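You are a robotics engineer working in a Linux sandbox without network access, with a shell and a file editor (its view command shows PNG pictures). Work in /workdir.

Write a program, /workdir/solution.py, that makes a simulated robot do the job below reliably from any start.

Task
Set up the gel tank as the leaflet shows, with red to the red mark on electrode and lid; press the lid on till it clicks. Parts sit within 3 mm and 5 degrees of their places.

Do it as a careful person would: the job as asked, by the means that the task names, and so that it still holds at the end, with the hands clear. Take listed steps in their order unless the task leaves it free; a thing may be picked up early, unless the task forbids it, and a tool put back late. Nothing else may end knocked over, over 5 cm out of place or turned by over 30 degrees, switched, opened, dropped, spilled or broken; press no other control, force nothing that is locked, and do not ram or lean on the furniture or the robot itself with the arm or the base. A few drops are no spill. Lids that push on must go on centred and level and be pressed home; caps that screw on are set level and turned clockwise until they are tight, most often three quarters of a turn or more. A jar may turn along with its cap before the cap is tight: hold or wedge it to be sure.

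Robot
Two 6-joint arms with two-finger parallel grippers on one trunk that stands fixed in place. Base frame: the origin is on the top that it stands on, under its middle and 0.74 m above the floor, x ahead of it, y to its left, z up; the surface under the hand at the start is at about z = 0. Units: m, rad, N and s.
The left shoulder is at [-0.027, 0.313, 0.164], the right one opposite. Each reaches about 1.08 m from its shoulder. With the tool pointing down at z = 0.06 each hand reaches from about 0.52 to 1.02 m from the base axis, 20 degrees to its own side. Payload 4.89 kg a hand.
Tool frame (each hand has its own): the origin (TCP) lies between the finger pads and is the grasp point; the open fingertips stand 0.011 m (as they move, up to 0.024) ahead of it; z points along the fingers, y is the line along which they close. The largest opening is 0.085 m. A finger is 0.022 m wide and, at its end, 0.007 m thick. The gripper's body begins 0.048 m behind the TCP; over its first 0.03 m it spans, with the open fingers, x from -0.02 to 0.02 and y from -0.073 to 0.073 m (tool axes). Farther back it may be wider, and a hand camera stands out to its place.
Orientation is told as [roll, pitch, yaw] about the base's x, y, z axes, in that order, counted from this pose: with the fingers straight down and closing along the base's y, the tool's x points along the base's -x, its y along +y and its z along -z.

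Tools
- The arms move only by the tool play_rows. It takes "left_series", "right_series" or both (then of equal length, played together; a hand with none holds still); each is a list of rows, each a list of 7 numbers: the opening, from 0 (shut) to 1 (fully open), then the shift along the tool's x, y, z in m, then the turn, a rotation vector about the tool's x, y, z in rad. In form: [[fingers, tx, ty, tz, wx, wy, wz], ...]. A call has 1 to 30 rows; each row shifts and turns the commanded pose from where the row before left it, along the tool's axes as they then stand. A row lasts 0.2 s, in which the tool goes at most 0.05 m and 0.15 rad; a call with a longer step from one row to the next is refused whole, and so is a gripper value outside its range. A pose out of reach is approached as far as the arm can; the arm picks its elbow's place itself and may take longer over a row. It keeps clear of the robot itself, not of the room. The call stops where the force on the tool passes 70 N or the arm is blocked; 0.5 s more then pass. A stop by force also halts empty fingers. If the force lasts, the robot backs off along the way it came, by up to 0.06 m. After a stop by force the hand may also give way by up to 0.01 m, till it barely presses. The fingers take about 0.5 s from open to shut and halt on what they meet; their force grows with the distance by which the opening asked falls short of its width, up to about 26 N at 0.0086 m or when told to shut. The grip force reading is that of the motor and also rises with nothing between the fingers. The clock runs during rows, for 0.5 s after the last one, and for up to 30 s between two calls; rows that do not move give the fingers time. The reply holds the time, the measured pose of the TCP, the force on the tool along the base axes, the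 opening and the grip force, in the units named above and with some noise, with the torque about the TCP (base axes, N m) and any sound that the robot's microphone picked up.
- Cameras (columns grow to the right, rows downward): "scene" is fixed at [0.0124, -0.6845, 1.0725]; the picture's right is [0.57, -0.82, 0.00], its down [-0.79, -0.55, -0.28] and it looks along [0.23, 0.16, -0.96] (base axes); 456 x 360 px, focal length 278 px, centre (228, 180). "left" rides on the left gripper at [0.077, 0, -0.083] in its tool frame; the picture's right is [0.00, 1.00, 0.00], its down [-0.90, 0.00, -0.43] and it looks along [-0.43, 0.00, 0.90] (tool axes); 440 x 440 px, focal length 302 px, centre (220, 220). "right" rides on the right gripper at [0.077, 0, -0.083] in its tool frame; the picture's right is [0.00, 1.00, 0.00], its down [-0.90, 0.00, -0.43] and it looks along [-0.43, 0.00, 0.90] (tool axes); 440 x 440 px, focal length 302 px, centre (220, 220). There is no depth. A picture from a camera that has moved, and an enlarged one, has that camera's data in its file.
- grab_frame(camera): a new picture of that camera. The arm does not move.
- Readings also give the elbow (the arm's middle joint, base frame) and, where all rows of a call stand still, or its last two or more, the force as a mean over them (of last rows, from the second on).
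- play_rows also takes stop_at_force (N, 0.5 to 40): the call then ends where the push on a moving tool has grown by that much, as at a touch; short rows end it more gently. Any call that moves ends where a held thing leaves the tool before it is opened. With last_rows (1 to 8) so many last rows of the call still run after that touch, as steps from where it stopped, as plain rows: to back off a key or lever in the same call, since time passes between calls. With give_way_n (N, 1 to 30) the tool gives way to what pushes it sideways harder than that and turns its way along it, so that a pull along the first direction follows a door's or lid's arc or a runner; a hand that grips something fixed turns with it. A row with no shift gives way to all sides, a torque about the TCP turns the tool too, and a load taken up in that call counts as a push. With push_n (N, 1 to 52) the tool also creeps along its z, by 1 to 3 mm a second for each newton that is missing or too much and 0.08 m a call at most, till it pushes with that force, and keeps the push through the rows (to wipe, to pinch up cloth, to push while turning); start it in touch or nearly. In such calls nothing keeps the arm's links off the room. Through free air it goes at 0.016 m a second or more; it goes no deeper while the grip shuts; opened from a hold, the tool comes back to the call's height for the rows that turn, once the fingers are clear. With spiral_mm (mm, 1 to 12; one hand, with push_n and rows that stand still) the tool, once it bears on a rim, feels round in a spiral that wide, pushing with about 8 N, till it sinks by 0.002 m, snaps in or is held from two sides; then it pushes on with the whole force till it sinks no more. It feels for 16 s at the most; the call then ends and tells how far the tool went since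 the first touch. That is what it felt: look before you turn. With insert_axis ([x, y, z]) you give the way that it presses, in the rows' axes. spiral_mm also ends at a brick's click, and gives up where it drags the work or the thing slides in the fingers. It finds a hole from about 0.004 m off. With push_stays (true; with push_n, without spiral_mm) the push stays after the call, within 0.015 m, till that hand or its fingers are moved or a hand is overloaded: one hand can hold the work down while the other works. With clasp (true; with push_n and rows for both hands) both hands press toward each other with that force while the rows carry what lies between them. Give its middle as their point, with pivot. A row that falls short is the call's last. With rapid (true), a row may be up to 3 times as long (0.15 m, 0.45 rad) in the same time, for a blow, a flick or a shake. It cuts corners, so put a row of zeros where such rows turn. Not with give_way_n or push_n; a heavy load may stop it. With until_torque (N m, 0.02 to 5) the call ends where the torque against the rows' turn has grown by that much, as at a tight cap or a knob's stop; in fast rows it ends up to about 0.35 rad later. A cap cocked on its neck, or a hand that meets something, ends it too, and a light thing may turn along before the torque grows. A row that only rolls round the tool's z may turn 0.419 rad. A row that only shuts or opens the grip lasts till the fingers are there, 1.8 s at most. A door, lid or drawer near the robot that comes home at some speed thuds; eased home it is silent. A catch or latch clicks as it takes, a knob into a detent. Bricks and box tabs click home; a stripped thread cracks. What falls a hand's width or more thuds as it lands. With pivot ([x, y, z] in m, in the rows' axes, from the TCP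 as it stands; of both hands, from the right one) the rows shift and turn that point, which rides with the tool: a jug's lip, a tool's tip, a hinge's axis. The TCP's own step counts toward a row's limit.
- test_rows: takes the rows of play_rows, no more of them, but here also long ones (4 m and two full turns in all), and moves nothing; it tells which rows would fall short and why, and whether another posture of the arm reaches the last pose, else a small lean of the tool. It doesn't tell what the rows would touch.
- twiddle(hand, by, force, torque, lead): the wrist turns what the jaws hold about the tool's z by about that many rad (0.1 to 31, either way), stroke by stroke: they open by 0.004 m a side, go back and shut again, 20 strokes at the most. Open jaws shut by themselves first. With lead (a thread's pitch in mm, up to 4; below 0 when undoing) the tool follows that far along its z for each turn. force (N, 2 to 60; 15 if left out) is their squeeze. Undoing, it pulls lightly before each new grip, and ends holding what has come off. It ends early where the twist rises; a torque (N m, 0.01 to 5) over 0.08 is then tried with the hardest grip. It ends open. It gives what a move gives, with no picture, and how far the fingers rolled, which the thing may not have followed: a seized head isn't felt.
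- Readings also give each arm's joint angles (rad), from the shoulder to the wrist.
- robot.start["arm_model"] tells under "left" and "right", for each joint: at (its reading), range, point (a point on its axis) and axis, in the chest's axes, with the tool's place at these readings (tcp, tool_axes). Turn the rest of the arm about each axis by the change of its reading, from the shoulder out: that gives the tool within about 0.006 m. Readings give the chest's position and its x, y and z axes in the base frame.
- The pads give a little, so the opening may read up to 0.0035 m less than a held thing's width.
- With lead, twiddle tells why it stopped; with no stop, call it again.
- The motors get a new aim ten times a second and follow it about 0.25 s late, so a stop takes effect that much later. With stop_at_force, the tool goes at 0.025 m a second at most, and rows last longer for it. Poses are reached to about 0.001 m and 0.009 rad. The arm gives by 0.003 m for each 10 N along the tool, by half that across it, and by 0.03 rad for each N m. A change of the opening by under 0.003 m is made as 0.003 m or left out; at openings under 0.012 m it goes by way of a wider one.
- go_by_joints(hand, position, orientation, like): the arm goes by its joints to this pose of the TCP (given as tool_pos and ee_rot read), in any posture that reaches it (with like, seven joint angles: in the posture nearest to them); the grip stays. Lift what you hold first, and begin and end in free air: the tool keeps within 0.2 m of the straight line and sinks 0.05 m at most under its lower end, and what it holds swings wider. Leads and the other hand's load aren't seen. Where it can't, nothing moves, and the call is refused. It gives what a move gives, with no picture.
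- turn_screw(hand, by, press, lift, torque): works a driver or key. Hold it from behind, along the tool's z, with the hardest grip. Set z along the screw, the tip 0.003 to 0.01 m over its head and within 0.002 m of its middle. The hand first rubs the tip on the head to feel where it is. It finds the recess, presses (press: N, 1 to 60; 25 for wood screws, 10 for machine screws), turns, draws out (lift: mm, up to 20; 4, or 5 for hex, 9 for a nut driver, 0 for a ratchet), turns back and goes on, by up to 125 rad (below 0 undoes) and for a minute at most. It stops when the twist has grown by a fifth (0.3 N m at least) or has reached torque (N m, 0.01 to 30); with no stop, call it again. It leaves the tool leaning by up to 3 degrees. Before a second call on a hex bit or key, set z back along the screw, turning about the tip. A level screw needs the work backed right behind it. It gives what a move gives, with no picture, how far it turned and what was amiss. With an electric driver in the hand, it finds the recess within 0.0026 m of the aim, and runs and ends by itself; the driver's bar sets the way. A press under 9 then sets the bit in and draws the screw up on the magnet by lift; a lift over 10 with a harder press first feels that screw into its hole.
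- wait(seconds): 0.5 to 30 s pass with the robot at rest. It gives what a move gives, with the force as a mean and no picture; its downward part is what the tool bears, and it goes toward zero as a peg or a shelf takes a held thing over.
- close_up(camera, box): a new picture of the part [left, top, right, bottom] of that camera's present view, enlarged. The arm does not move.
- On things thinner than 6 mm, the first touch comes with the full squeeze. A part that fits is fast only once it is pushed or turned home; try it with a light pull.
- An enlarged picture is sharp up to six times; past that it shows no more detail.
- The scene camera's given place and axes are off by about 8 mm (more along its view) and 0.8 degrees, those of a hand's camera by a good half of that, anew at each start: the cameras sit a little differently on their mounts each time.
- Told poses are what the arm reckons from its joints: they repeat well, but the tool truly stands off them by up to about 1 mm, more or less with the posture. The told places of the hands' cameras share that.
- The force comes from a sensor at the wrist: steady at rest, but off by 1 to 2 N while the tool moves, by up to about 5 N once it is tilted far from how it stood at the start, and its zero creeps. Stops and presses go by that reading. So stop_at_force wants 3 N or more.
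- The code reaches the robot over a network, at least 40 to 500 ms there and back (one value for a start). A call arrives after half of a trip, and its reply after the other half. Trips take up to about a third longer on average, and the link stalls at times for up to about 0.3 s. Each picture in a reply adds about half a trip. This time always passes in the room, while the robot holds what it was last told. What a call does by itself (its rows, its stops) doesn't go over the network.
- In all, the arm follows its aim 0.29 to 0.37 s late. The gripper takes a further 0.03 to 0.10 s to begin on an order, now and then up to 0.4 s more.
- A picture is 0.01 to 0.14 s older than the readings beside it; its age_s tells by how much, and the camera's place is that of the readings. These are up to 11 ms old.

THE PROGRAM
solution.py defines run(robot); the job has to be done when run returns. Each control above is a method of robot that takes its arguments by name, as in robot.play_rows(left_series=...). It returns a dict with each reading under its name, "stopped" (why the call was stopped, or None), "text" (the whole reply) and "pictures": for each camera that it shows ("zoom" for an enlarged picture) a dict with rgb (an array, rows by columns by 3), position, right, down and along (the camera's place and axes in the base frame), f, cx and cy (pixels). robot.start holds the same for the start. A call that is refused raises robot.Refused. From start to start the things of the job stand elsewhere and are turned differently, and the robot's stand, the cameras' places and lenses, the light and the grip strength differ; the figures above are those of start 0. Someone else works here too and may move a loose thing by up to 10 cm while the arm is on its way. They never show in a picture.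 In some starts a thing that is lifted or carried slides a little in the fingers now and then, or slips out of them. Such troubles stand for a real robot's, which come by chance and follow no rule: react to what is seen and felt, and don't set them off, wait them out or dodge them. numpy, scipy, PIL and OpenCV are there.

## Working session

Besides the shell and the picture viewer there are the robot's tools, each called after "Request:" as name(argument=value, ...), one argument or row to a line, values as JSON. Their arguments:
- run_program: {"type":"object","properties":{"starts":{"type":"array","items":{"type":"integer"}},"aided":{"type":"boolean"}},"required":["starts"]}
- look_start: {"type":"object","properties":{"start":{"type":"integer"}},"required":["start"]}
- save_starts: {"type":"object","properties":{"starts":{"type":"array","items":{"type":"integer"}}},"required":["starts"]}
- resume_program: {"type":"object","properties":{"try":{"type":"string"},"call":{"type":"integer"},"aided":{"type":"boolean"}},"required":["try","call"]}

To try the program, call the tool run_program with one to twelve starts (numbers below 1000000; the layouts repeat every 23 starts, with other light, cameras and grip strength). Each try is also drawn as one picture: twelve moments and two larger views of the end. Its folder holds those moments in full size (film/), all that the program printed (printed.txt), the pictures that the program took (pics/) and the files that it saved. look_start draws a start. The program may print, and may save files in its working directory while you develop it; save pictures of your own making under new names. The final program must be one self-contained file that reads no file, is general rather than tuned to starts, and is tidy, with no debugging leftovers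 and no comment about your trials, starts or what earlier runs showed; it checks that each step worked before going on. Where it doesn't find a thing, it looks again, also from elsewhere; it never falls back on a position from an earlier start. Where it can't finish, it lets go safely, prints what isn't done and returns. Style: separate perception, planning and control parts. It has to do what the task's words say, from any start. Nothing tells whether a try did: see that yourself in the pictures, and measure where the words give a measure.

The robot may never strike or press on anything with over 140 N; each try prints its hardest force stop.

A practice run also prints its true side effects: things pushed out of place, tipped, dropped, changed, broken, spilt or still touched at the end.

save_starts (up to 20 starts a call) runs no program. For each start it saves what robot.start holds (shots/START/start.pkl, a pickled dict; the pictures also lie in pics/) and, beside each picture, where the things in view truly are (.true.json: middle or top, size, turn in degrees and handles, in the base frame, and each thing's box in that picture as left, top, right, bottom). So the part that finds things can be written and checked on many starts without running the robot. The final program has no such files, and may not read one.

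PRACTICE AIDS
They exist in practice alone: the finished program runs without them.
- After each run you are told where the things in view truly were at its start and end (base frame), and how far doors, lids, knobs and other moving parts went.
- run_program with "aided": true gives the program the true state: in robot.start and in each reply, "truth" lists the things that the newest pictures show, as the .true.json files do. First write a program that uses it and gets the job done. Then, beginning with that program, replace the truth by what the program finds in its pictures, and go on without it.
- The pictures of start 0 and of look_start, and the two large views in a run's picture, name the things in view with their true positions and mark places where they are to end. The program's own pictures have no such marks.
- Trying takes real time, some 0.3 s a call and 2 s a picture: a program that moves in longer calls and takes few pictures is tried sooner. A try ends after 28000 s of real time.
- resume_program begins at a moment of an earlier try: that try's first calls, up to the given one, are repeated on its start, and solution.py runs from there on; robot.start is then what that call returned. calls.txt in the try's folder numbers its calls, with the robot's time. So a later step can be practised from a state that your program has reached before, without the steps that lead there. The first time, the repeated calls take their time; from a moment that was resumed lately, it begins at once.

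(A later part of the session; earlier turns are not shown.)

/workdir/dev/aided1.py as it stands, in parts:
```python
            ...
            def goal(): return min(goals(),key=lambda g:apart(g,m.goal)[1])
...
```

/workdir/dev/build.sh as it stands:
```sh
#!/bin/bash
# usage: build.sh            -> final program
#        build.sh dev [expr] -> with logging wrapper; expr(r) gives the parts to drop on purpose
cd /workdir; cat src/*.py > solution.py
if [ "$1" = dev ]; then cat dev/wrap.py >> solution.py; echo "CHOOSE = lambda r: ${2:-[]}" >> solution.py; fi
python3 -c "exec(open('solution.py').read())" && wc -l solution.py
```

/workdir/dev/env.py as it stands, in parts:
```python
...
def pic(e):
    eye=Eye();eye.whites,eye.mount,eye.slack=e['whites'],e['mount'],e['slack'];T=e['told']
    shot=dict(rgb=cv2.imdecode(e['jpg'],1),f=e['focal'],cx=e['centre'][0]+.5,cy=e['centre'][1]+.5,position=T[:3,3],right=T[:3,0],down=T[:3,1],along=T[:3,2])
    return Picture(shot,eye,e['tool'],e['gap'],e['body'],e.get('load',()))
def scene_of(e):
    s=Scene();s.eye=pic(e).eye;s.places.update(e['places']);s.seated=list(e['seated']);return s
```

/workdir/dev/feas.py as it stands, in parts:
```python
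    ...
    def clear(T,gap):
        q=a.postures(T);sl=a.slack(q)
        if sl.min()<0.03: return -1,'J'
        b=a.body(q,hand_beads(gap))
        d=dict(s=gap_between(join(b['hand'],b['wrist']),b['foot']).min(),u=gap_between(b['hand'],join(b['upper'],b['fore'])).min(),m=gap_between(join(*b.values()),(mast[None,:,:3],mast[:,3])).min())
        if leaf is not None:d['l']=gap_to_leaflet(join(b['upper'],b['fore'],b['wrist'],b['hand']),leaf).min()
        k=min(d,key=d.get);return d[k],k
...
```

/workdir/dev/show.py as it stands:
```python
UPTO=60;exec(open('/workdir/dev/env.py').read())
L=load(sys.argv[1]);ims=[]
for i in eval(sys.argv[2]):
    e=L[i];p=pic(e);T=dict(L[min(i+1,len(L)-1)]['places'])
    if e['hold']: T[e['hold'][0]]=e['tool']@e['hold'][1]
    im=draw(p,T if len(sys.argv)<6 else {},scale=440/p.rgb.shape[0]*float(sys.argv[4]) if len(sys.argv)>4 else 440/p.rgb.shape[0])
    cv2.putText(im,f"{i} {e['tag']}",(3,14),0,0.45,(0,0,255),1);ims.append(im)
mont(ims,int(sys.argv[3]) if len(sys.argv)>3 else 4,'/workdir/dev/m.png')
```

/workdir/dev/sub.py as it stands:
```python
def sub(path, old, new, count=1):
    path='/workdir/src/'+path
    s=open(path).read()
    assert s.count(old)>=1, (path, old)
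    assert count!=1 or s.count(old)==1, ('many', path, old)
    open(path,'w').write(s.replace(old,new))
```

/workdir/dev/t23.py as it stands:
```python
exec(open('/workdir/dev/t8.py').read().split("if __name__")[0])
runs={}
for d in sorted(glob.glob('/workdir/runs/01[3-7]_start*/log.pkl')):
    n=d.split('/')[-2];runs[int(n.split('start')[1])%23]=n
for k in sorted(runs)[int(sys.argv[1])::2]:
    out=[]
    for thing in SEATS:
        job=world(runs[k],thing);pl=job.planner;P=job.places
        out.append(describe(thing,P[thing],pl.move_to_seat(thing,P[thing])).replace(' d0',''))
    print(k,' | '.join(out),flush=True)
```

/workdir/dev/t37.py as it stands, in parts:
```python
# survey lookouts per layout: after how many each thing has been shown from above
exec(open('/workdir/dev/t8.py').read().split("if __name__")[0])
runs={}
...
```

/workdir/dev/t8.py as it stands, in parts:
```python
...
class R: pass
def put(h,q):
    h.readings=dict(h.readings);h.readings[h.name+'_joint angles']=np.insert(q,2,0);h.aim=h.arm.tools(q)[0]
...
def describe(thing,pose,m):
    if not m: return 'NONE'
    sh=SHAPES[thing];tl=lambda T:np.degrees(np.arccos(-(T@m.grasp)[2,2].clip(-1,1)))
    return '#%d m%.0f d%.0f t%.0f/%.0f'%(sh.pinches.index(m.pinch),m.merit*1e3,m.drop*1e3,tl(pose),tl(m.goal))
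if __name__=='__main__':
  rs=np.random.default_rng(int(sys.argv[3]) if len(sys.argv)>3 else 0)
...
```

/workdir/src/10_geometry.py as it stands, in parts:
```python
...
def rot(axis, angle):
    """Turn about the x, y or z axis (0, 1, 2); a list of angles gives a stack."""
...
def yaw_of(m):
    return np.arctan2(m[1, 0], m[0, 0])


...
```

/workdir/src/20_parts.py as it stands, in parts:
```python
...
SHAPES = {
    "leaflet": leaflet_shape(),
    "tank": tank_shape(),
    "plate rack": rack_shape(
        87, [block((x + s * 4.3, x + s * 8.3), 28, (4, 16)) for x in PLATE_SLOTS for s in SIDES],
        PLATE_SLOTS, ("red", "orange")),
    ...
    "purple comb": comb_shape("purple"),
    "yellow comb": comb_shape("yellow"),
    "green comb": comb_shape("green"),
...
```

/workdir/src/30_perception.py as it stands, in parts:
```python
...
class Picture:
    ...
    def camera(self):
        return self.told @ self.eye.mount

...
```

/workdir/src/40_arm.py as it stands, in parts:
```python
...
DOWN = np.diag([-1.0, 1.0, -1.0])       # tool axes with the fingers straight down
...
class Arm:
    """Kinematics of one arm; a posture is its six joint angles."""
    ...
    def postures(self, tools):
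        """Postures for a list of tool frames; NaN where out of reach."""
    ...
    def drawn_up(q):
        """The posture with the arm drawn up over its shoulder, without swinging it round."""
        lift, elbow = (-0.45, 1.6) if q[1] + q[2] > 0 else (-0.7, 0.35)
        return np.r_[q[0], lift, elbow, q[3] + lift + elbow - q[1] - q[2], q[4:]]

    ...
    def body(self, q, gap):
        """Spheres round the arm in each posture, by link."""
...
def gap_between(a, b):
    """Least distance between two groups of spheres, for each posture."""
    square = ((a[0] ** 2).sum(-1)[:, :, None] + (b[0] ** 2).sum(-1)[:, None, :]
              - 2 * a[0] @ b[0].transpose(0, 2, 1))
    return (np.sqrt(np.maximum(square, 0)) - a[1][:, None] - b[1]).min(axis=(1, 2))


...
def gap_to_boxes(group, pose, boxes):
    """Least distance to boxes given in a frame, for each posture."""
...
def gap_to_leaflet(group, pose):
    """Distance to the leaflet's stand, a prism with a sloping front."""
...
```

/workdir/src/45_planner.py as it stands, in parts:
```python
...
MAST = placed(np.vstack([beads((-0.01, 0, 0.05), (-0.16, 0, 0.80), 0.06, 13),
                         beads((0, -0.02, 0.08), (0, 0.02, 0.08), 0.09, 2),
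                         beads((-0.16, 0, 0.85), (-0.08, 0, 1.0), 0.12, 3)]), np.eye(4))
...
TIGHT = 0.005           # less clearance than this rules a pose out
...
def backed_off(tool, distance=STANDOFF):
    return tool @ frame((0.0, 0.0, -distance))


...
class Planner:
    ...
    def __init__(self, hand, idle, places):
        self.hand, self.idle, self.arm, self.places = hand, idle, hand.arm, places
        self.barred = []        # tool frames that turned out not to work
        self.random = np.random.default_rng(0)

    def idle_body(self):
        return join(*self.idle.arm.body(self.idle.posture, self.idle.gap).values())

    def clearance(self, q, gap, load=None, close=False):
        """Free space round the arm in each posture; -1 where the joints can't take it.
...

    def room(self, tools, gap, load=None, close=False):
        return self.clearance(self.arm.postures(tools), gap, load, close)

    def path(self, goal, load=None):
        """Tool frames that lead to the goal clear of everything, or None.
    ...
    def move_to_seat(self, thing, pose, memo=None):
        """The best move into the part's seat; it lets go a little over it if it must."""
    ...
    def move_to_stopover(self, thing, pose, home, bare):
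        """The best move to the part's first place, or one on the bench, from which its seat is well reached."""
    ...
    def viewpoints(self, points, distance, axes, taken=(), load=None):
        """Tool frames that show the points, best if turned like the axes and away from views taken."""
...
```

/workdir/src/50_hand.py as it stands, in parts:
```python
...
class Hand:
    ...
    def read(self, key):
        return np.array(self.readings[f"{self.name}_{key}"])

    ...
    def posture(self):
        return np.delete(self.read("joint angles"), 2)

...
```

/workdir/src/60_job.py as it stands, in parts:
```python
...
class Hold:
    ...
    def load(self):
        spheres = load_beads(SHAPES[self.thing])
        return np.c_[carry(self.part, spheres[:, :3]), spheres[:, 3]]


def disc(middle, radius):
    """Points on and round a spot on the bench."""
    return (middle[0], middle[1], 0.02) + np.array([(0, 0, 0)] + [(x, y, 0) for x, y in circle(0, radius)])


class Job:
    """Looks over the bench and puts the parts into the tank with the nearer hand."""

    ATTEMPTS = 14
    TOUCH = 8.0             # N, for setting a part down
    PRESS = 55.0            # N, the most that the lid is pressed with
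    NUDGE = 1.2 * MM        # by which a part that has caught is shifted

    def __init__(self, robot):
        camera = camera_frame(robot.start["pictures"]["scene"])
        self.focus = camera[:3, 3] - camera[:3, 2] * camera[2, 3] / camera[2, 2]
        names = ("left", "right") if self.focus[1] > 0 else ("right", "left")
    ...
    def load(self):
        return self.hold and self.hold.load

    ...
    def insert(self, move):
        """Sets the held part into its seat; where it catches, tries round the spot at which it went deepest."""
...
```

```bash
cd /workdir && export OMP_NUM_THREADS=1 OPENBLAS_NUM_THREADS=1 && cat > dev/t41.py <<'E'
exec(open('/workdir/dev/t8.py').read().split("if __name__")[0])
L=load('022_start163')
r=R();r.start=pickle.load(open(f'/workdir/shots/2/start.pkl','rb'));job=Job(r);pl=job.planner;arm=pl.arm
put(job.idle,job.idle.arm.drawn_up(job.idle.posture))
e=[e for e in L if 298<e['clock']<299][0]
job.places.update(e['places']);put(job.hand,arm.postures(e['tool'])[0]);job.hand.opening=.085
print('range',arm.low,arm.high);print('start',job.hand.posture)
mid=e['places']['yellow comb'][:3,3]*(1,1,0);heading=yaw_of(e['tool'][:3,:3]@DOWN)
for tool in pl.viewpoints(disc(mid,.12),.34,rot(2,heading)@rot(1,.35)@DOWN,[pic(e).camera[:3,3]]):
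    q=arm.postures(tool)[0];p=pl.path(tool)
    qq=np.linspace(job.hand.posture,q,12)
    print(tool[:3,3],q,'path',p is not None,pl.clearance(qq,.085)*1e3)
    b=arm.body(qq,.085)
    for t,pose in job.places.items():
        for n in b:
            g=gap_to_boxes(b[n],pose,[SHAPES[t].bounds]).min() if t!='leaflet' else gap_to_leaflet(b[n],pose).min()
            if g<.03: print('   ',t,n,g)
    print('   mast',[round(gap_between(b[n],MAST).min(),3) for n in b],'idle',[round(gap_between(b[n],pl.idle_body()).min(),3) for n in b])
print({k:(v[:3,3].round(3),round(np.degrees(yaw_of(v)))) for k,v in job.places.items()})
E
python3 dev/t41.py
```

```text
range [-2.97 -1.66  0.03 -1.15 -2.97 -3.05] [2.97 1.95 2.86 4.76 2.97 3.05]
start [-1.13 -0.12  1.64  1.31  1.97 -1.09]
[ 0.05 -0.66  0.31] [-2.74 -0.95  2.19  1.17  1.22 -2.73] path False [55.72 41.02 27.3  14.98  6.01  1.67  2.31  7.05 16.39 23.12 31.99 44.33]
    red electrode shoulder 0.001665507078170772
    carrier shoulder 0.02591136527061462
    first gate shoulder 0.01812671554088592
    purple comb shoulder 0.019150887250900264
   mast [np.float64(0.24), np.float64(0.223), np.float64(0.208), np.float64(0.241), np.float64(0.338), np.float64(0.495)] idle [np.float64(0.554), np.float64(0.475), np.float64(0.253), np.float64(0.296), np.float64(0.508), np.float64(0.682)]
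[ 0.32 -0.57  0.31] [-0.7  -0.4   2.    1.5   1.91  0.91] path True [55.72 57.53 56.83 59.73 65.96 74.94 78.4  81.56 84.74 87.95 91.18 94.42]
   mast [np.float64(0.24), np.float64(0.167), np.float64(0.125), np.float64(0.24), np.float64(0.504), np.float64(0.534)] idle [np.float64(0.554), np.float64(0.441), np.float64(0.295), np.float64(0.457), np.float64(0.511), np.float64(0.565)]
[ 0.28 -0.66  0.23] [-1.11 -0.47  2.28  1.92  1.74  0.97] path True [55.72 55.87 56.02 56.17 56.32 56.47 56.63 56.78 56.93 57.08 57.23 57.39]
   mast [np.float64(0.24), np.float64(0.221), np.float64(0.139), np.float64(0.194), np.float64(0.51), np.float64(0.564)] idle [np.float64(0.554), np.float64(0.473), np.float64(0.245), np.float64(0.397), np.float64(0.565), np.float64(0.671)]
[ 0.33 -0.94  0.31] [-1.23  0.38  1.19  1.28  1.79 -2.81] path True [55.72 54.72 53.72 52.73 51.74 50.76 49.77 48.8  47.82 46.85 45.88 44.92]
   mast [np.float64(0.24), np.float64(0.223), np.float64(0.253), np.float64(0.34), np.float64(0.68), np.float64(0.69)] idle [np.float64(0.554), np.float64(0.475), np.float64(0.356), np.float64(0.491), np.float64(0.715), np.float64(0.785)]
[ 0.23 -0.63  0.22] [-1.15 -0.71  2.45  1.97  1.85 -0.11] path True [55.72 55.5  55.29 55.07 54.86 54.64 54.43 54.21 54.   53.79 53.57 50.63]
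   mast [np.float64(0.24), np.float64(0.223), np.float64(0.051), np.float64(0.107), np.float64(0.433), np.float64(0.471)] idle [np.float64(0.554), np.float64(0.475), np.float64(0.19), np.float64(0.349), np.float64(0.504), np.float64(0.603)]
[ 0.25 -0.6   0.34] [-1.01 -0.57  2.02  1.44  1.87  0.03] path True [55.72 56.83 57.94 58.78 60.12 61.31 62.44 63.56 64.7  65.83 66.96 68.1 ]
   mast [np.float64(0.24), np.float64(0.207), np.float64(0.093), np.float64(0.163), np.float64(0.483), np.float64(0.52)] idle [np.float64(0.554), np.float64(0.464), np.float64(0.235), np.float64(0.396), np.float64(0.522), np.float64(0.589)]
{'leaflet': (array([ 0.48, -0.45, -0.  ]), -93), 'tank': (array([ 0.23, -0.57, -0.  ]), 88), 'plate rack': (array([ 0.34, -0.24,  0.  ]), 90), 'comb rack': (array([ 0.23, -0.8 ,  0.  ]), 90), 'green comb': (array([ 0.23, -0.84,  0.01]), 90), 'lid': (array([ 0.39, -0.79, -0.  ]), 92), 'red electrode': (array([ 0.24, -0.48,  0.01]), 89), 'black electrode': (array([ 0.23, -0.67,  0.01]), 89), 'carrier': (array([ 0.23, -0.57,  0.03]), 89), 'first gate': (array([ 0.24, -0.52,  0.03]), 88), 'second gate': (array([ 0.23, -0.63,  0.03]), 88), 'purple comb': (array([ 0.23, -0.55,  0.03]), 88), 'yellow comb': (array([ 0.23, -0.76,  0.01]), 90)}
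```

```bash
cd /workdir && export OMP_NUM_THREADS=1 OPENBLAS_NUM_THREADS=1 && cat >> dev/t41.py <<'E'
print(arm.shoulder, r.start['arm_model']['right']['point'][:2], r.start['chest position'])
for k in range(23):
    s=pickle.load(open(f'/workdir/shots/{k}/start.pkl','rb'));print(k,Arm('right',s).shoulder*1e3,Arm('left',s).shoulder*1e3)
E
python3 dev/t41.py | tail -24; python3 dev/show.py 022_start163 "[i for i,e in enumerate(L) if 295<e['clock']<450][:16]" 4 0.9
```

```text
[ 0.06 -0.42  0.16] [[0.06, -0.42, 0.0], [0.1915, -0.3782, 0.0]] [0.0001, -0.0, 0.1639]
0 [  60.1 -420.   164.1] [ 60.1 420.  164.1]
1 [  60.2 -420.   164. ] [ 60.2 420.  164. ]
2 [  60.1 -420.   163.9] [ 60.1 420.  163.9]
3 [  60.  -420.   164.1] [ 60.  420.  164.1]
4 [  60.  -419.9  164.1] [ 60.  420.1 164.1]
5 [  60.  -419.8  164.1] [ 60.  420.2 164.1]
6 [  60.  -420.   163.9] [ 60.  420.  163.9]
7 [  60.  -419.8  163.9] [ 60.  420.2 163.9]
8 [  60.  -420.   163.7] [ 60.  420.  163.7]
9 [  60.1 -419.9  163.9] [ 60.1 420.1 163.9]
10 [  59.8 -420.   164.1] [ 59.8 420.  164.1]
11 [  60. -420.  164.] [ 60. 420. 164.]
12 [  60.  -420.1  164. ] [ 60.  419.9 164. ]
13 [  60.  -420.   163.7] [ 60.  420.  163.7]
14 [  60.1 -420.1  164. ] [ 60.1 419.9 164. ]
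15 [  60.  -420.   164.1] [ 60.  420.  164.1]
16 [  59.8 -420.   164. ] [ 59.8 420.  164. ]
17 [  60.1 -420.   164.1] [ 60.1 420.  164.1]
18 [  60.  -420.2  163.8] [ 60.  419.8 163.8]
19 [  59.9 -420.1  163.9] [ 59.9 419.9 163.9]
20 [  59.8 -420.1  164. ] [ 59.8 419.9 164. ]
21 [  60.1 -420.   164. ] [ 60.1 420.  164. ]
22 [  60.1 -420.1  164. ] [ 60.1 419.9 164. ]
```

View /workdir/runs/022_start163/film.png

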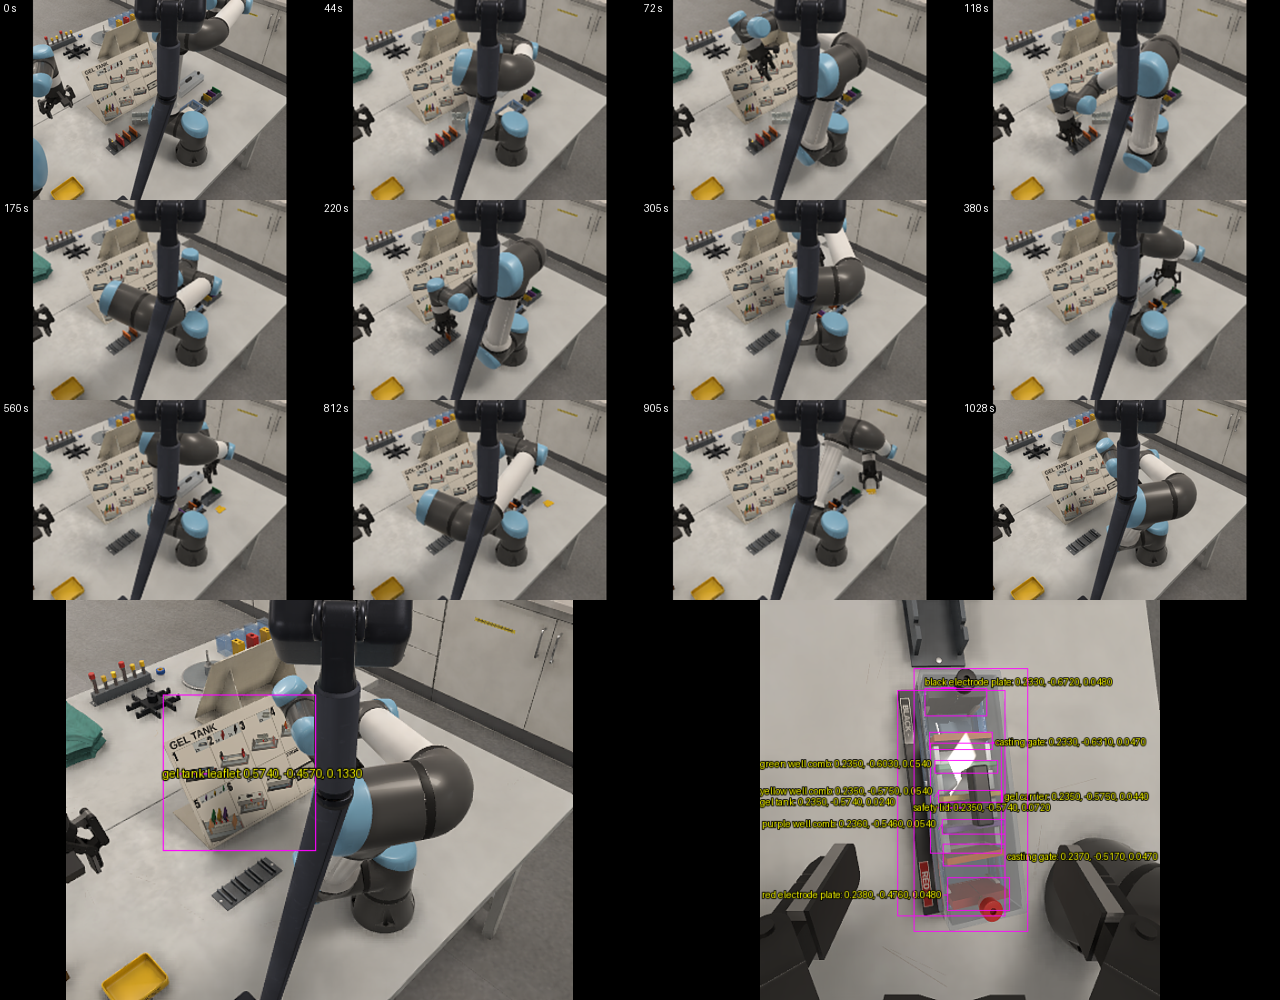

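```bash
cd /workdir && export OMP_NUM_THREADS=1 OPENBLAS_NUM_THREADS=1 && cat > dev/e.py <<'E'
import sys;sys.path.insert(0,'/workdir/dev')
from sub import sub
sub('45_planner.py','''        self.random = np.random.default_rng(0)

    def idle_body(self):''','''        self.random = np.random.default_rng(0)
        self.swings = np.arange(self.arm.low[0], self.arm.high[0], 0.04)
        self.shoulders = self.arm.body(np.outer(self.swings, np.eye(6)[0]), 0.0)["shoulder"]

    def idle_body(self):''')
sub('45_planner.py','''    def room(self, tools, gap, load=None, close=False):
        return self.clearance(self.arm.postures(tools), gap, load, close)
''','''    def can_swing(self, angles):
        """To which of these angles the first joint can turn without the shoulder passing close over a thing."""
        now, rooms = self.hand.posture[0], np.ones(len(self.swings))
        for thing, pose in self.places.items():
            if thing != "leaflet":
                rooms = np.minimum(rooms, gap_to_boxes(self.shoulders, pose, [SHAPES[thing].bounds]))
        barriers = self.swings[rooms < min(TIGHT, np.interp(now, self.swings, rooms) - 0.003)]
        return ~((barriers - now) * (barriers - angles[:, None]) < 0).any(axis=1)

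    def room(self, tools, gap, load=None, close=False):
        """Free space round the arm at each tool frame; -1 where it can't get to."""
        q = self.arm.postures(tools)
        return np.where(self.can_swing(q[:, 0]), self.clearance(q, gap, load, close), -1.0)
''')
sub('60_job.py','ATTEMPTS = 14','ATTEMPTS = 20')
E
python3 dev/e.py; cat > dev/t42.py <<'E'
exec(open('/workdir/dev/t8.py').read().split("if __name__")[0])
L=load('022_start163')
r=R();r.start=pickle.load(open(f'/workdir/shots/2/start.pkl','rb'));job=Job(r);pl=job.planner;arm=pl.arm
put(job.idle,job.idle.arm.drawn_up(job.idle.posture))
for t in (394,475,576,681):
    e=[e for e in L if e['clock']<t+.5][-1]
    job.places.clear();job.places.update(e['places']);put(job.hand,arm.postures(e['tool'])[0]);job.hand.opening=.085
    thing='yellow comb';pose=job.places[thing];t0=time.time()
    print(t,pose[:3,3],'direct',describe(thing,pose,pl.move_to_seat(thing,pose)))
    bare=scene_of(e).bare([pic(x) for x in L if x['clock']<t+.5][-2:],pose[:3,3])
    home=[x for x in L if x['clock']<280][-1]['places'][thing]
    m=pl.move_to_stopover(thing,pose,home,bare)
    if m:
        m2=pl.move_to_seat(thing,m.goal)
        print('   via',m.goal[:3,3],describe(thing,pose,m),'->',describe(thing,m.goal,m2),'path',pl.path(backed_off(pose@m.grasp)) is not None, m2 and pl.path(backed_off(m.goal@m2.grasp)) is not None,'%.0fs'%(time.time()-t0))
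E
python3 dev/t42.py
```

```text
394 [ 0.23 -0.74  0.01] direct NONE
   via [ 0.34 -0.97  0.  ] #1 m7 d0 t25/30 -> #1 m-29 d8 t45/45 path True True 17s
475 [ 0.14 -0.88  0.  ] direct NONE
   via [ 0.11 -0.96  0.  ] #1 m-0 d0 t7/7 -> #1 m-30 d8 t45/45 path True True 20s
576 [ 0.16 -0.76  0.  ] direct NONE
   via [ 0.15 -1.    0.  ] #1 m6 d0 t7/7 -> #1 m-29 d8 t45/45 path True True 18s
681 [ 0.07 -0.81  0.  ] direct NONE
   via [ 0.29 -1.02  0.  ] #1 m-3 d0 t22/23 -> #1 m-29 d8 t45/45 path True True 18s
```

```bash
cd /workdir && export OMP_NUM_THREADS=1 OPENBLAS_NUM_THREADS=1 && (python3 dev/t23.py 0 > /tmp/a0 & python3 dev/t23.py 1 > /tmp/a1; wait; cat /tmp/a0 /tmp/a1 | sort -n); for r in runs/022_*; do echo $r $(grep "= height" $r/trace.txt | awk '{print $4}'); done; grep -v " pic " runs/022_start160/trace.txt | cut -c1-170 | grep -B6 -A3 "height [1-9][0-9]\|height [5-9]" | head -80
```

```text
0 #0 m58 t7/7 | #0 m69 t0/0 | #0 m47 t15/15 | #0 m62 t23/22 | #0 m67 t8/7 | #0 m64 t15/15 | #0 m65 t15/15 | #0 m66 t7/7 | #0 m65 t0/0
1 #0 m70 t0/0 | #0 m70 t0/0 | #0 m68 t0/0 | #0 m70 t0/0 | #0 m69 t8/7 | #0 m56 t0/0 | #0 m63 t0/0 | #0 m49 t0/0 | #0 m40 t0/0
2 #0 m57 t23/22 | #0 m66 t8/7 | #0 m58 t0/0 | #0 m62 t23/22 | #0 m67 t8/7 | #0 m62 t23/22 | #0 m64 t15/15 | #0 m66 t15/15 | #1 m44 t15/15
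3 #0 m70 t0/0 | #0 m70 t0/0 | #0 m68 t0/0 | #0 m69 t8/7 | #0 m69 t8/7 | #0 m72 t0/0 | #0 m72 t0/0 | #0 m66 t0/0 | #0 m69 t0/0
4 #0 m70 t0/0 | #0 m70 t0/0 | #0 m47 t0/0 | #0 m71 t0/0 | #0 m70 t0/0 | #0 m72 t0/0 | #0 m72 t0/0 | #0 m72 t0/0 | #0 m69 t0/0
5 #0 m70 t0/0 | #0 m70 t0/0 | #0 m55 t7/7 | #0 m68 t8/8 | #0 m65 t15/15 | #0 m72 t0/0 | #0 m72 t0/0 | #0 m49 t22/22 | #0 m48 t15/15
6 #0 m70 t0/0 | #0 m45 t15/15 | #0 m55 t23/22 | #0 m69 t0/0 | #0 m52 t38/37 | #0 m66 t8/7 | #0 m63 t15/15 | #0 m55 t22/22 | #0 m65 t7/7
7 #0 m70 t0/0 | #0 m63 t8/7 | #0 m63 t0/0 | #0 m72 t0/0 | #0 m66 t8/7 | #0 m69 t0/0 | #0 m68 t8/7 | #0 m68 t8/7 | #0 m69 t0/0
8 #0 m70 t0/0 | #0 m69 t0/0 | #0 m68 t0/0 | #0 m71 t0/0 | #0 m72 t0/0 | #0 m72 t0/0 | #0 m72 t0/0 | #0 m72 t0/0 | #0 m68 t0/0
9 #0 m69 t0/0 | #0 m70 t0/0 | #0 m59 t15/15 | #0 m70 t0/0 | #0 m71 t0/0 | #0 m72 t0/0 | #0 m72 t0/0 | #0 m72 t0/0 | #0 m56 t22/23
10 #0 m70 t0/0 | #0 m70 t0/0 | #0 m55 t23/22 | #0 m71 t0/0 | #0 m69 t0/0 | #0 m72 t0/0 | #0 m71 t0/0 | #0 m71 t0/0 | #0 m69 t0/0
11 #0 m62 t8/8 | #0 m66 t0/0 | #0 m39 t0/0 | #0 m64 t15/15 | #0 m65 t15/15 | #0 m65 t15/15 | #0 m66 t7/8 | #0 m66 t7/8 | #0 m67 t0/0
12 #0 m70 t0/0 | #0 m70 t0/0 | #0 m68 t0/0 | #0 m72 t0/0 | #0 m70 t0/0 | #0 m72 t0/0 | #0 m72 t0/0 | #0 m72 t0/0 | #0 m69 t0/0
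13 #0 m56 t23/23 | #0 m66 t8/8 | #2 m17 t8/8 | #0 m60 t23/23 | #0 m66 t8/8 | #0 m59 t30/30 | #0 m62 t23/23 | #0 m59 t30/30 | #1 m44 t22/23
14 #0 m70 t0/0 | #0 m70 t0/0 | #0 m68 t0/0 | #0 m72 t0/0 | #0 m71 t0/0 | #0 m72 t0/0 | #0 m72 t0/0 | #0 m72 t0/0 | #0 m70 t0/0
15 #0 m66 t8/8 | #0 m68 t0/0 | #0 m48 t23/23 | #0 m68 t8/8 | #0 m69 t8/8 | #0 m68 t8/8 | #0 m69 t8/8 | #0 m69 t8/8 | #0 m69 t0/0
16 #0 m70 t0/0 | #0 m70 t0/0 | #0 m68 t0/0 | #0 m71 t0/0 | #0 m72 t0/0 | #0 m68 t0/0 | #0 m69 t0/0 | #0 m67 t0/0 | #0 m57 t0/0
17 #0 m70 t0/0 | #0 m70 t0/0 | #0 m67 t0/0 | #0 m70 t0/0 | #0 m69 t7/7 | #0 m72 t0/0 | #0 m72 t0/0 | #0 m72 t0/0 | #0 m60 t0/0
18 #0 m70 t0/0 | #0 m70 t0/0 | #0 m68 t0/0 | #0 m72 t0/0 | #0 m72 t0/0 | #0 m72 t0/0 | #0 m72 t0/0 | #0 m71 t0/0 | #1 m52 t0/0
19 #0 m70 t0/0 | #0 m70 t0/0 | #0 m68 t0/0 | #0 m71 t0/0 | #0 m71 t0/0 | #0 m72 t0/0 | #0 m72 t0/0 | #0 m72 t0/0 | #0 m70 t0/0
20 #0 m70 t0/0 | #0 m70 t0/0 | #0 m68 t0/0 | #0 m72 t0/0 | #0 m68 t7/8 | #0 m69 t8/8 | #0 m72 t0/0 | #0 m46 t15/15 | #0 m69 t0/0
21 #0 m70 t0/0 | #0 m70 t0/0 | #0 m68 t0/0 | #0 m71 t0/0 | #0 m71 t0/0 | #0 m72 t0/0 | #0 m72 t0/0 | #0 m72 t0/0 | #0 m69 t0/0
22 #0 m68 t0/0 | #0 m70 t0/0 | #0 m68 t0/0 | #0 m69 t8/8 | #0 m69 t8/8 | #0 m69 t0/0 | #0 m72 t0/0 | #0 m59 t0/0 | #0 m42 t0/0
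runs/022_start121 0.1 0.5 1.0 -0.0 0.4 0.8 22.2 22.7 1.9 5.6 -0.7 8.5 1.3
runs/022_start122 0.8 1.0 1.0 0.2 0.3 -0.2 0.3 5.6 -0.2 1.5
runs/022_start123 0.1 0.1 0.7 0.5 0.2 -0.1 0.2 -0.4 0.9
runs/022_start130 1.1 0.7 1.0 0.4 0.4 22.2 22.1 22.1 0.3 -0.5 0.4 1.6
runs/022_start131 0.4 0.5 0.9 -0.1 0.5 0.2 0.0 -0.5 1.1
runs/022_start141 0.6 0.1 0.8 0.4 0.3 -0.2 0.6 -0.2 1.6
runs/022_start142 0.4 0.7 1.3 0.1 0.3 -0.0 -0.3 -0.3 1.4
runs/022_start160 0.9 0.8 1.0 0.3 22.5 0.6 0.1 5.4 -0.5 5.1 5.7 6.3 7.9 0.1 1.5
runs/022_start162 0.4 0.5 1.2 0.7 0.1 0.7 -0.2 21.6 21.9 0.6 1.5
runs/022_start163 2.3 0.2 0.9 3.6 0.2 1.2 3.9 2.2 2.5 2.2 -0.9 1.7 0.1 1.4
runs/022_start166 0.3 0.6 1.5 0.4 1.3 1.1 0.1 -0.6 1.2
runs/022_start172 0.8 0.2 0.7 0.6 0.6 -0.1 -0.1 -0.3 1.5
 190.2   accept second gate 0.95/47 moved 1.8mm 0.6deg err [ 3.  -0.6  0.1] yaw 44.0/45.0 tilt 0.0/0
 198.8  > insert #116
 201.3   in hand second gate 0.80/35 shift [ 1.  -0.9  2.3] [ 0.1  0.1 -0.6] err [2.6 0.6 1.6] yaw 86.8/87.0 tilt 0.3/1
 202.7   accept tank 0.58/45 moved 0.2mm 0.0deg err [1.1 1.  1.1] yaw 87.5/89.0 tilt 0.0/0
 202.7   > lower #120
 204.4      #123 play_rows STOP stopped in row 18 (left hand): the force on the tool changed by as much as was asked; the commanded pose now l  F [-0.6  0.7  0. ] gap 0.0
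 208.5    = height 22.5
 211.0   in hand second gate 0.77/37 shift [ 0.1  0.  -0.2] [ 0.1  0.  -0.2] err [2.9 0.5 1.5] yaw 87.5/88.0 tilt 0.1/1
 212.3   accept tank 0.63/44 moved 0.3mm 0.0deg err [1.2 0.7 1.1] yaw 87.5/89.0 tilt 0.0/0
 212.3   > lower #128
--
 256.5   accept yellow comb 0.94/47 moved 2.9mm 0.3deg err [ 2.2  0.5 -0.1] yaw 44.1/45.0 tilt 0.0/0
 265.3  > insert #162
 267.6   in hand yellow comb 0.63/72 shift [ 1.6 -0.4  1.4] [-0.2  0.  -0.1] err [2.5 1.1 1.2] yaw 87.1/87.0 tilt 0.3/0
 268.9   accept tank 0.88/68 moved 0.3mm 0.1deg err [1.6 0.9 1.2] yaw 87.3/88.0 tilt 0.0/0
 268.9   > lower #166
 270.7      #169 play_rows STOP stopped in row 28 (left hand): the force on the tool changed by as much as was asked; the commanded pose now l  F [-0.3  0.2 -0.3] gap 0.0
 276.8    = height 5.4
 279.5   in hand yellow comb 0.70/69 shift [-0.2 -0.1 -0.2] [-0.2 -0.  -0. ] err [2.3 1.1 0.3] yaw 87.1/87.0 tilt 0.1/0
 280.9   accept tank 0.87/68 moved 0.0mm 0.0deg err [2.6 0.9 1.2] yaw 87.3/88.0 tilt 0.0/0
 280.9   > lower #174
--
 296.8   accept green comb 0.95/47 moved 3.5mm 0.2deg err [ 3.2 -0.1 -0.1] yaw 44.1/45.0 tilt 0.0/0
 305.4  > insert #189
 308.5   in hand green comb 0.70/66 shift [ 1.4 -0.4  1.9] [ 0.4  0.  -0.1] err [2.9 1.3 1.1] yaw 87.0/87.0 tilt 0.7/0
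 309.9   accept tank 0.90/65 moved 0.5mm 0.0deg err [3.  0.7 1.3] yaw 87.3/88.0 tilt 0.0/0
 309.9   > lower #193
 311.6      #196 play_rows STOP stopped in row 27 (left hand): the force on the tool changed by as much as was asked; the commanded pose now l  F [-0.1  1.2 -0.8] gap 0.0
 317.5    = height 5.1
 320.3   in hand green comb 0.71/65 shift [ 0.  -0.1  0.1] [ 0.3 -0.  -0. ] err [1.9 1.6 1.6] yaw 87.1/87.0 tilt 0.4/1
 321.6   accept tank 0.92/61 moved 0.2mm 0.0deg err [3.2 0.6 1.3] yaw 87.3/88.0 tilt 0.0/0
 321.6   > lower #201
 323.3      #204 play_rows STOP stopped in row 27 (left hand): the force on the tool changed by as much as was asked; the commanded pose now l  F [ 0.1  0.4 -0.6] gap 0.0
 329.2    = height 5.7
 331.9   in hand green comb 0.72/64 shift [-0.2  0.2  0.1] [ 0.2 -0.   0. ] err [2.2 0.9 1.5] yaw 87.5/88.0 tilt 0.3/1
 333.3   accept tank 0.91/59 moved 0.2mm 0.0deg err [2.2 0.4 1.3] yaw 87.3/88.0 tilt 0.0/0
 333.3   > lower #209
 335.0      #212 play_rows STOP stopped in row 27 (left hand): the force on the tool changed by as much as was asked; the commanded pose now l  F [-0.3  1.   0.1] gap 0.0
 340.9    = height 6.3
 342.6   > check_tank #213
 347.2    accept tank 0.60/164 moved 1.1mm 0.1deg err [1.  0.3 1.1] yaw 87.2/88.0 tilt 0.0/0
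 351.0   in hand green comb 0.72/65 shift [0.1 0.3 0.3] [-0.1 -0.  -0. ] err [1.6 1.5 1.1] yaw 87.0/87.0 tilt 0.2/1
 352.3   accept tank 0.91/59 moved 1.0mm 0.1deg err [2.1 0.4 1.2] yaw 87.3/88.0 tilt 0.0/0
 352.3   > lower #221
 354.0      #224 play_rows STOP stopped in row 26 (left hand): the force on the tool changed by as much as was asked; the commanded pose now l  F [0.6 0.6 1. ] gap 0.0048
 359.8    = height 7.9
 362.5   in hand green comb 0.74/64 shift [-0.2 -0.1 -0.2] [-0.  0.  0.] err [2.1 1.  1.6] yaw 87.5/88.0 tilt 0.2/1
 363.8   accept tank 0.93/58 moved 0.2mm 0.1deg err [2.1 0.6 1.2] yaw 87.3/88.0 tilt 0.0/0
 363.8   > lower #229
```

```bash
cd /workdir && dev/build.sh && awk 'length>120{print FNR": "$0}' solution.py; python3 -m pyflakes solution.py 2>&1 | head; grep -n -i "truth\|open(\|pickle\|debug\|trial\|start [0-9]" solution.py; cp solution.py old/final_v1.py; cat src/10_geometry.py; python3 -c "print([s%23 for s in range(1000,1012)])"
```

```text
2174 solution.py
python3.13: No module named pyflakes
640:        trial = start + np.r_[np.zeros((1, 6)), 1.2 * random.normal(size=(0 if stage else 48, 6))]
644:            votes, misses = agreement(steps - ((trial - start) @ slope.T)[..., None], weights, width)
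646:            trial += np.linalg.solve((pull[:, None] * slope.T) @ slope + np.eye(6),
647:                                     ((pull * misses) @ slope - trial)[..., None])[..., 0]
648:        best = np.argmax(share * 2.25 * votes.sum(axis=1) - 0.5 * (trial ** 2).sum(axis=1))
649:        twist = trial[best] * spread
812:        """Poses about a point that cover the colours best, found by trial and betterment."""
825:            trials = np.repeat(poses, 24, axis=0)
826:            trials = scattered(trials, 0.005 * size, random.normal(0, 0.25 * size, (len(trials), 3)))
827:            trials = np.concatenate([poses[:, None], trials.reshape(len(poses), -1, 4, 4)], axis=1)
828:            scores = self.score(trials.reshape(-1, 4, 4)).reshape(len(poses), -1)
829:            poses = trials[np.arange(len(poses)), scores.argmax(axis=1)]


# ---------------------------------------------------------------------------
# Geometry
# ---------------------------------------------------------------------------

def rot(axis, angle):
    """Turn about the x, y or z axis (0, 1, 2); a list of angles gives a stack."""
    angle = np.asarray(angle, float)
    c, s = np.cos(angle), np.sin(angle)
    i, j = (axis + 1) % 3, (axis + 2) % 3
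    m = np.zeros(angle.shape + (3, 3))
    m[..., axis, axis] = 1.0
    m[..., i, i], m[..., j, j], m[..., j, i], m[..., i, j] = c, c, s, -s
    return m


def frame(position=(0.0, 0.0, 0.0), axes=np.eye(3)):
    m = np.eye(4)
    m[:3, :3], m[:3, 3] = axes, position
    return m


def flat_frame(x, y, yaw=0.0, z=0.0):
    return frame((x, y, z), rot(2, yaw))


def turned(axis, angle):
    return frame(axes=rot(axis, angle))


def twist_frame(twist):
    """Frame from a shift and a rotation vector."""
    return frame(twist[:3], cv2.Rodrigues(np.array(twist[3:], float))[0])


def turn_vector(axes):
    return Rotation.from_matrix(axes).as_rotvec()


def inverse(m):
    return frame(-m[:3, :3].T @ m[:3, 3], m[:3, :3].T)


def carry(m, points):
    return np.asarray(points) @ m[:3, :3].T + m[:3, 3]


def raised(m, height):
    return frame((0.0, 0.0, height)) @ m


def yaw_of(m):
    return np.arctan2(m[1, 0], m[0, 0])


def wrap(angle):
    return (angle + np.pi) % (2 * np.pi) - np.pi


def unit(v):
    return v / (np.linalg.norm(v, axis=-1, keepdims=True) + 1e-12)


def apart(a, b):
    """Distance and angle between two frames."""
    return (np.linalg.norm(a[:3, 3] - b[:3, 3]),
            np.linalg.norm(turn_vector(a[:3, :3].T @ b[:3, :3])))


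def between(a, b, step, turn):
    """Frames on the straight way from a (left out) to b."""
    distance, angle = apart(a, b)
    count = int(max(1, np.ceil(distance / step), np.ceil(angle / turn)))
    spin = turn_vector(a[:3, :3].T @ b[:3, :3])
    return [frame(a[:3, 3] + (b[:3, 3] - a[:3, 3]) * t, a[:3, :3] @ cv2.Rodrigues(spin * t)[0])
            for t in np.arange(1, count + 1) / count]
[11, 12, 13, 14, 15, 16, 17, 18, 19, 20, 21, 22]
```

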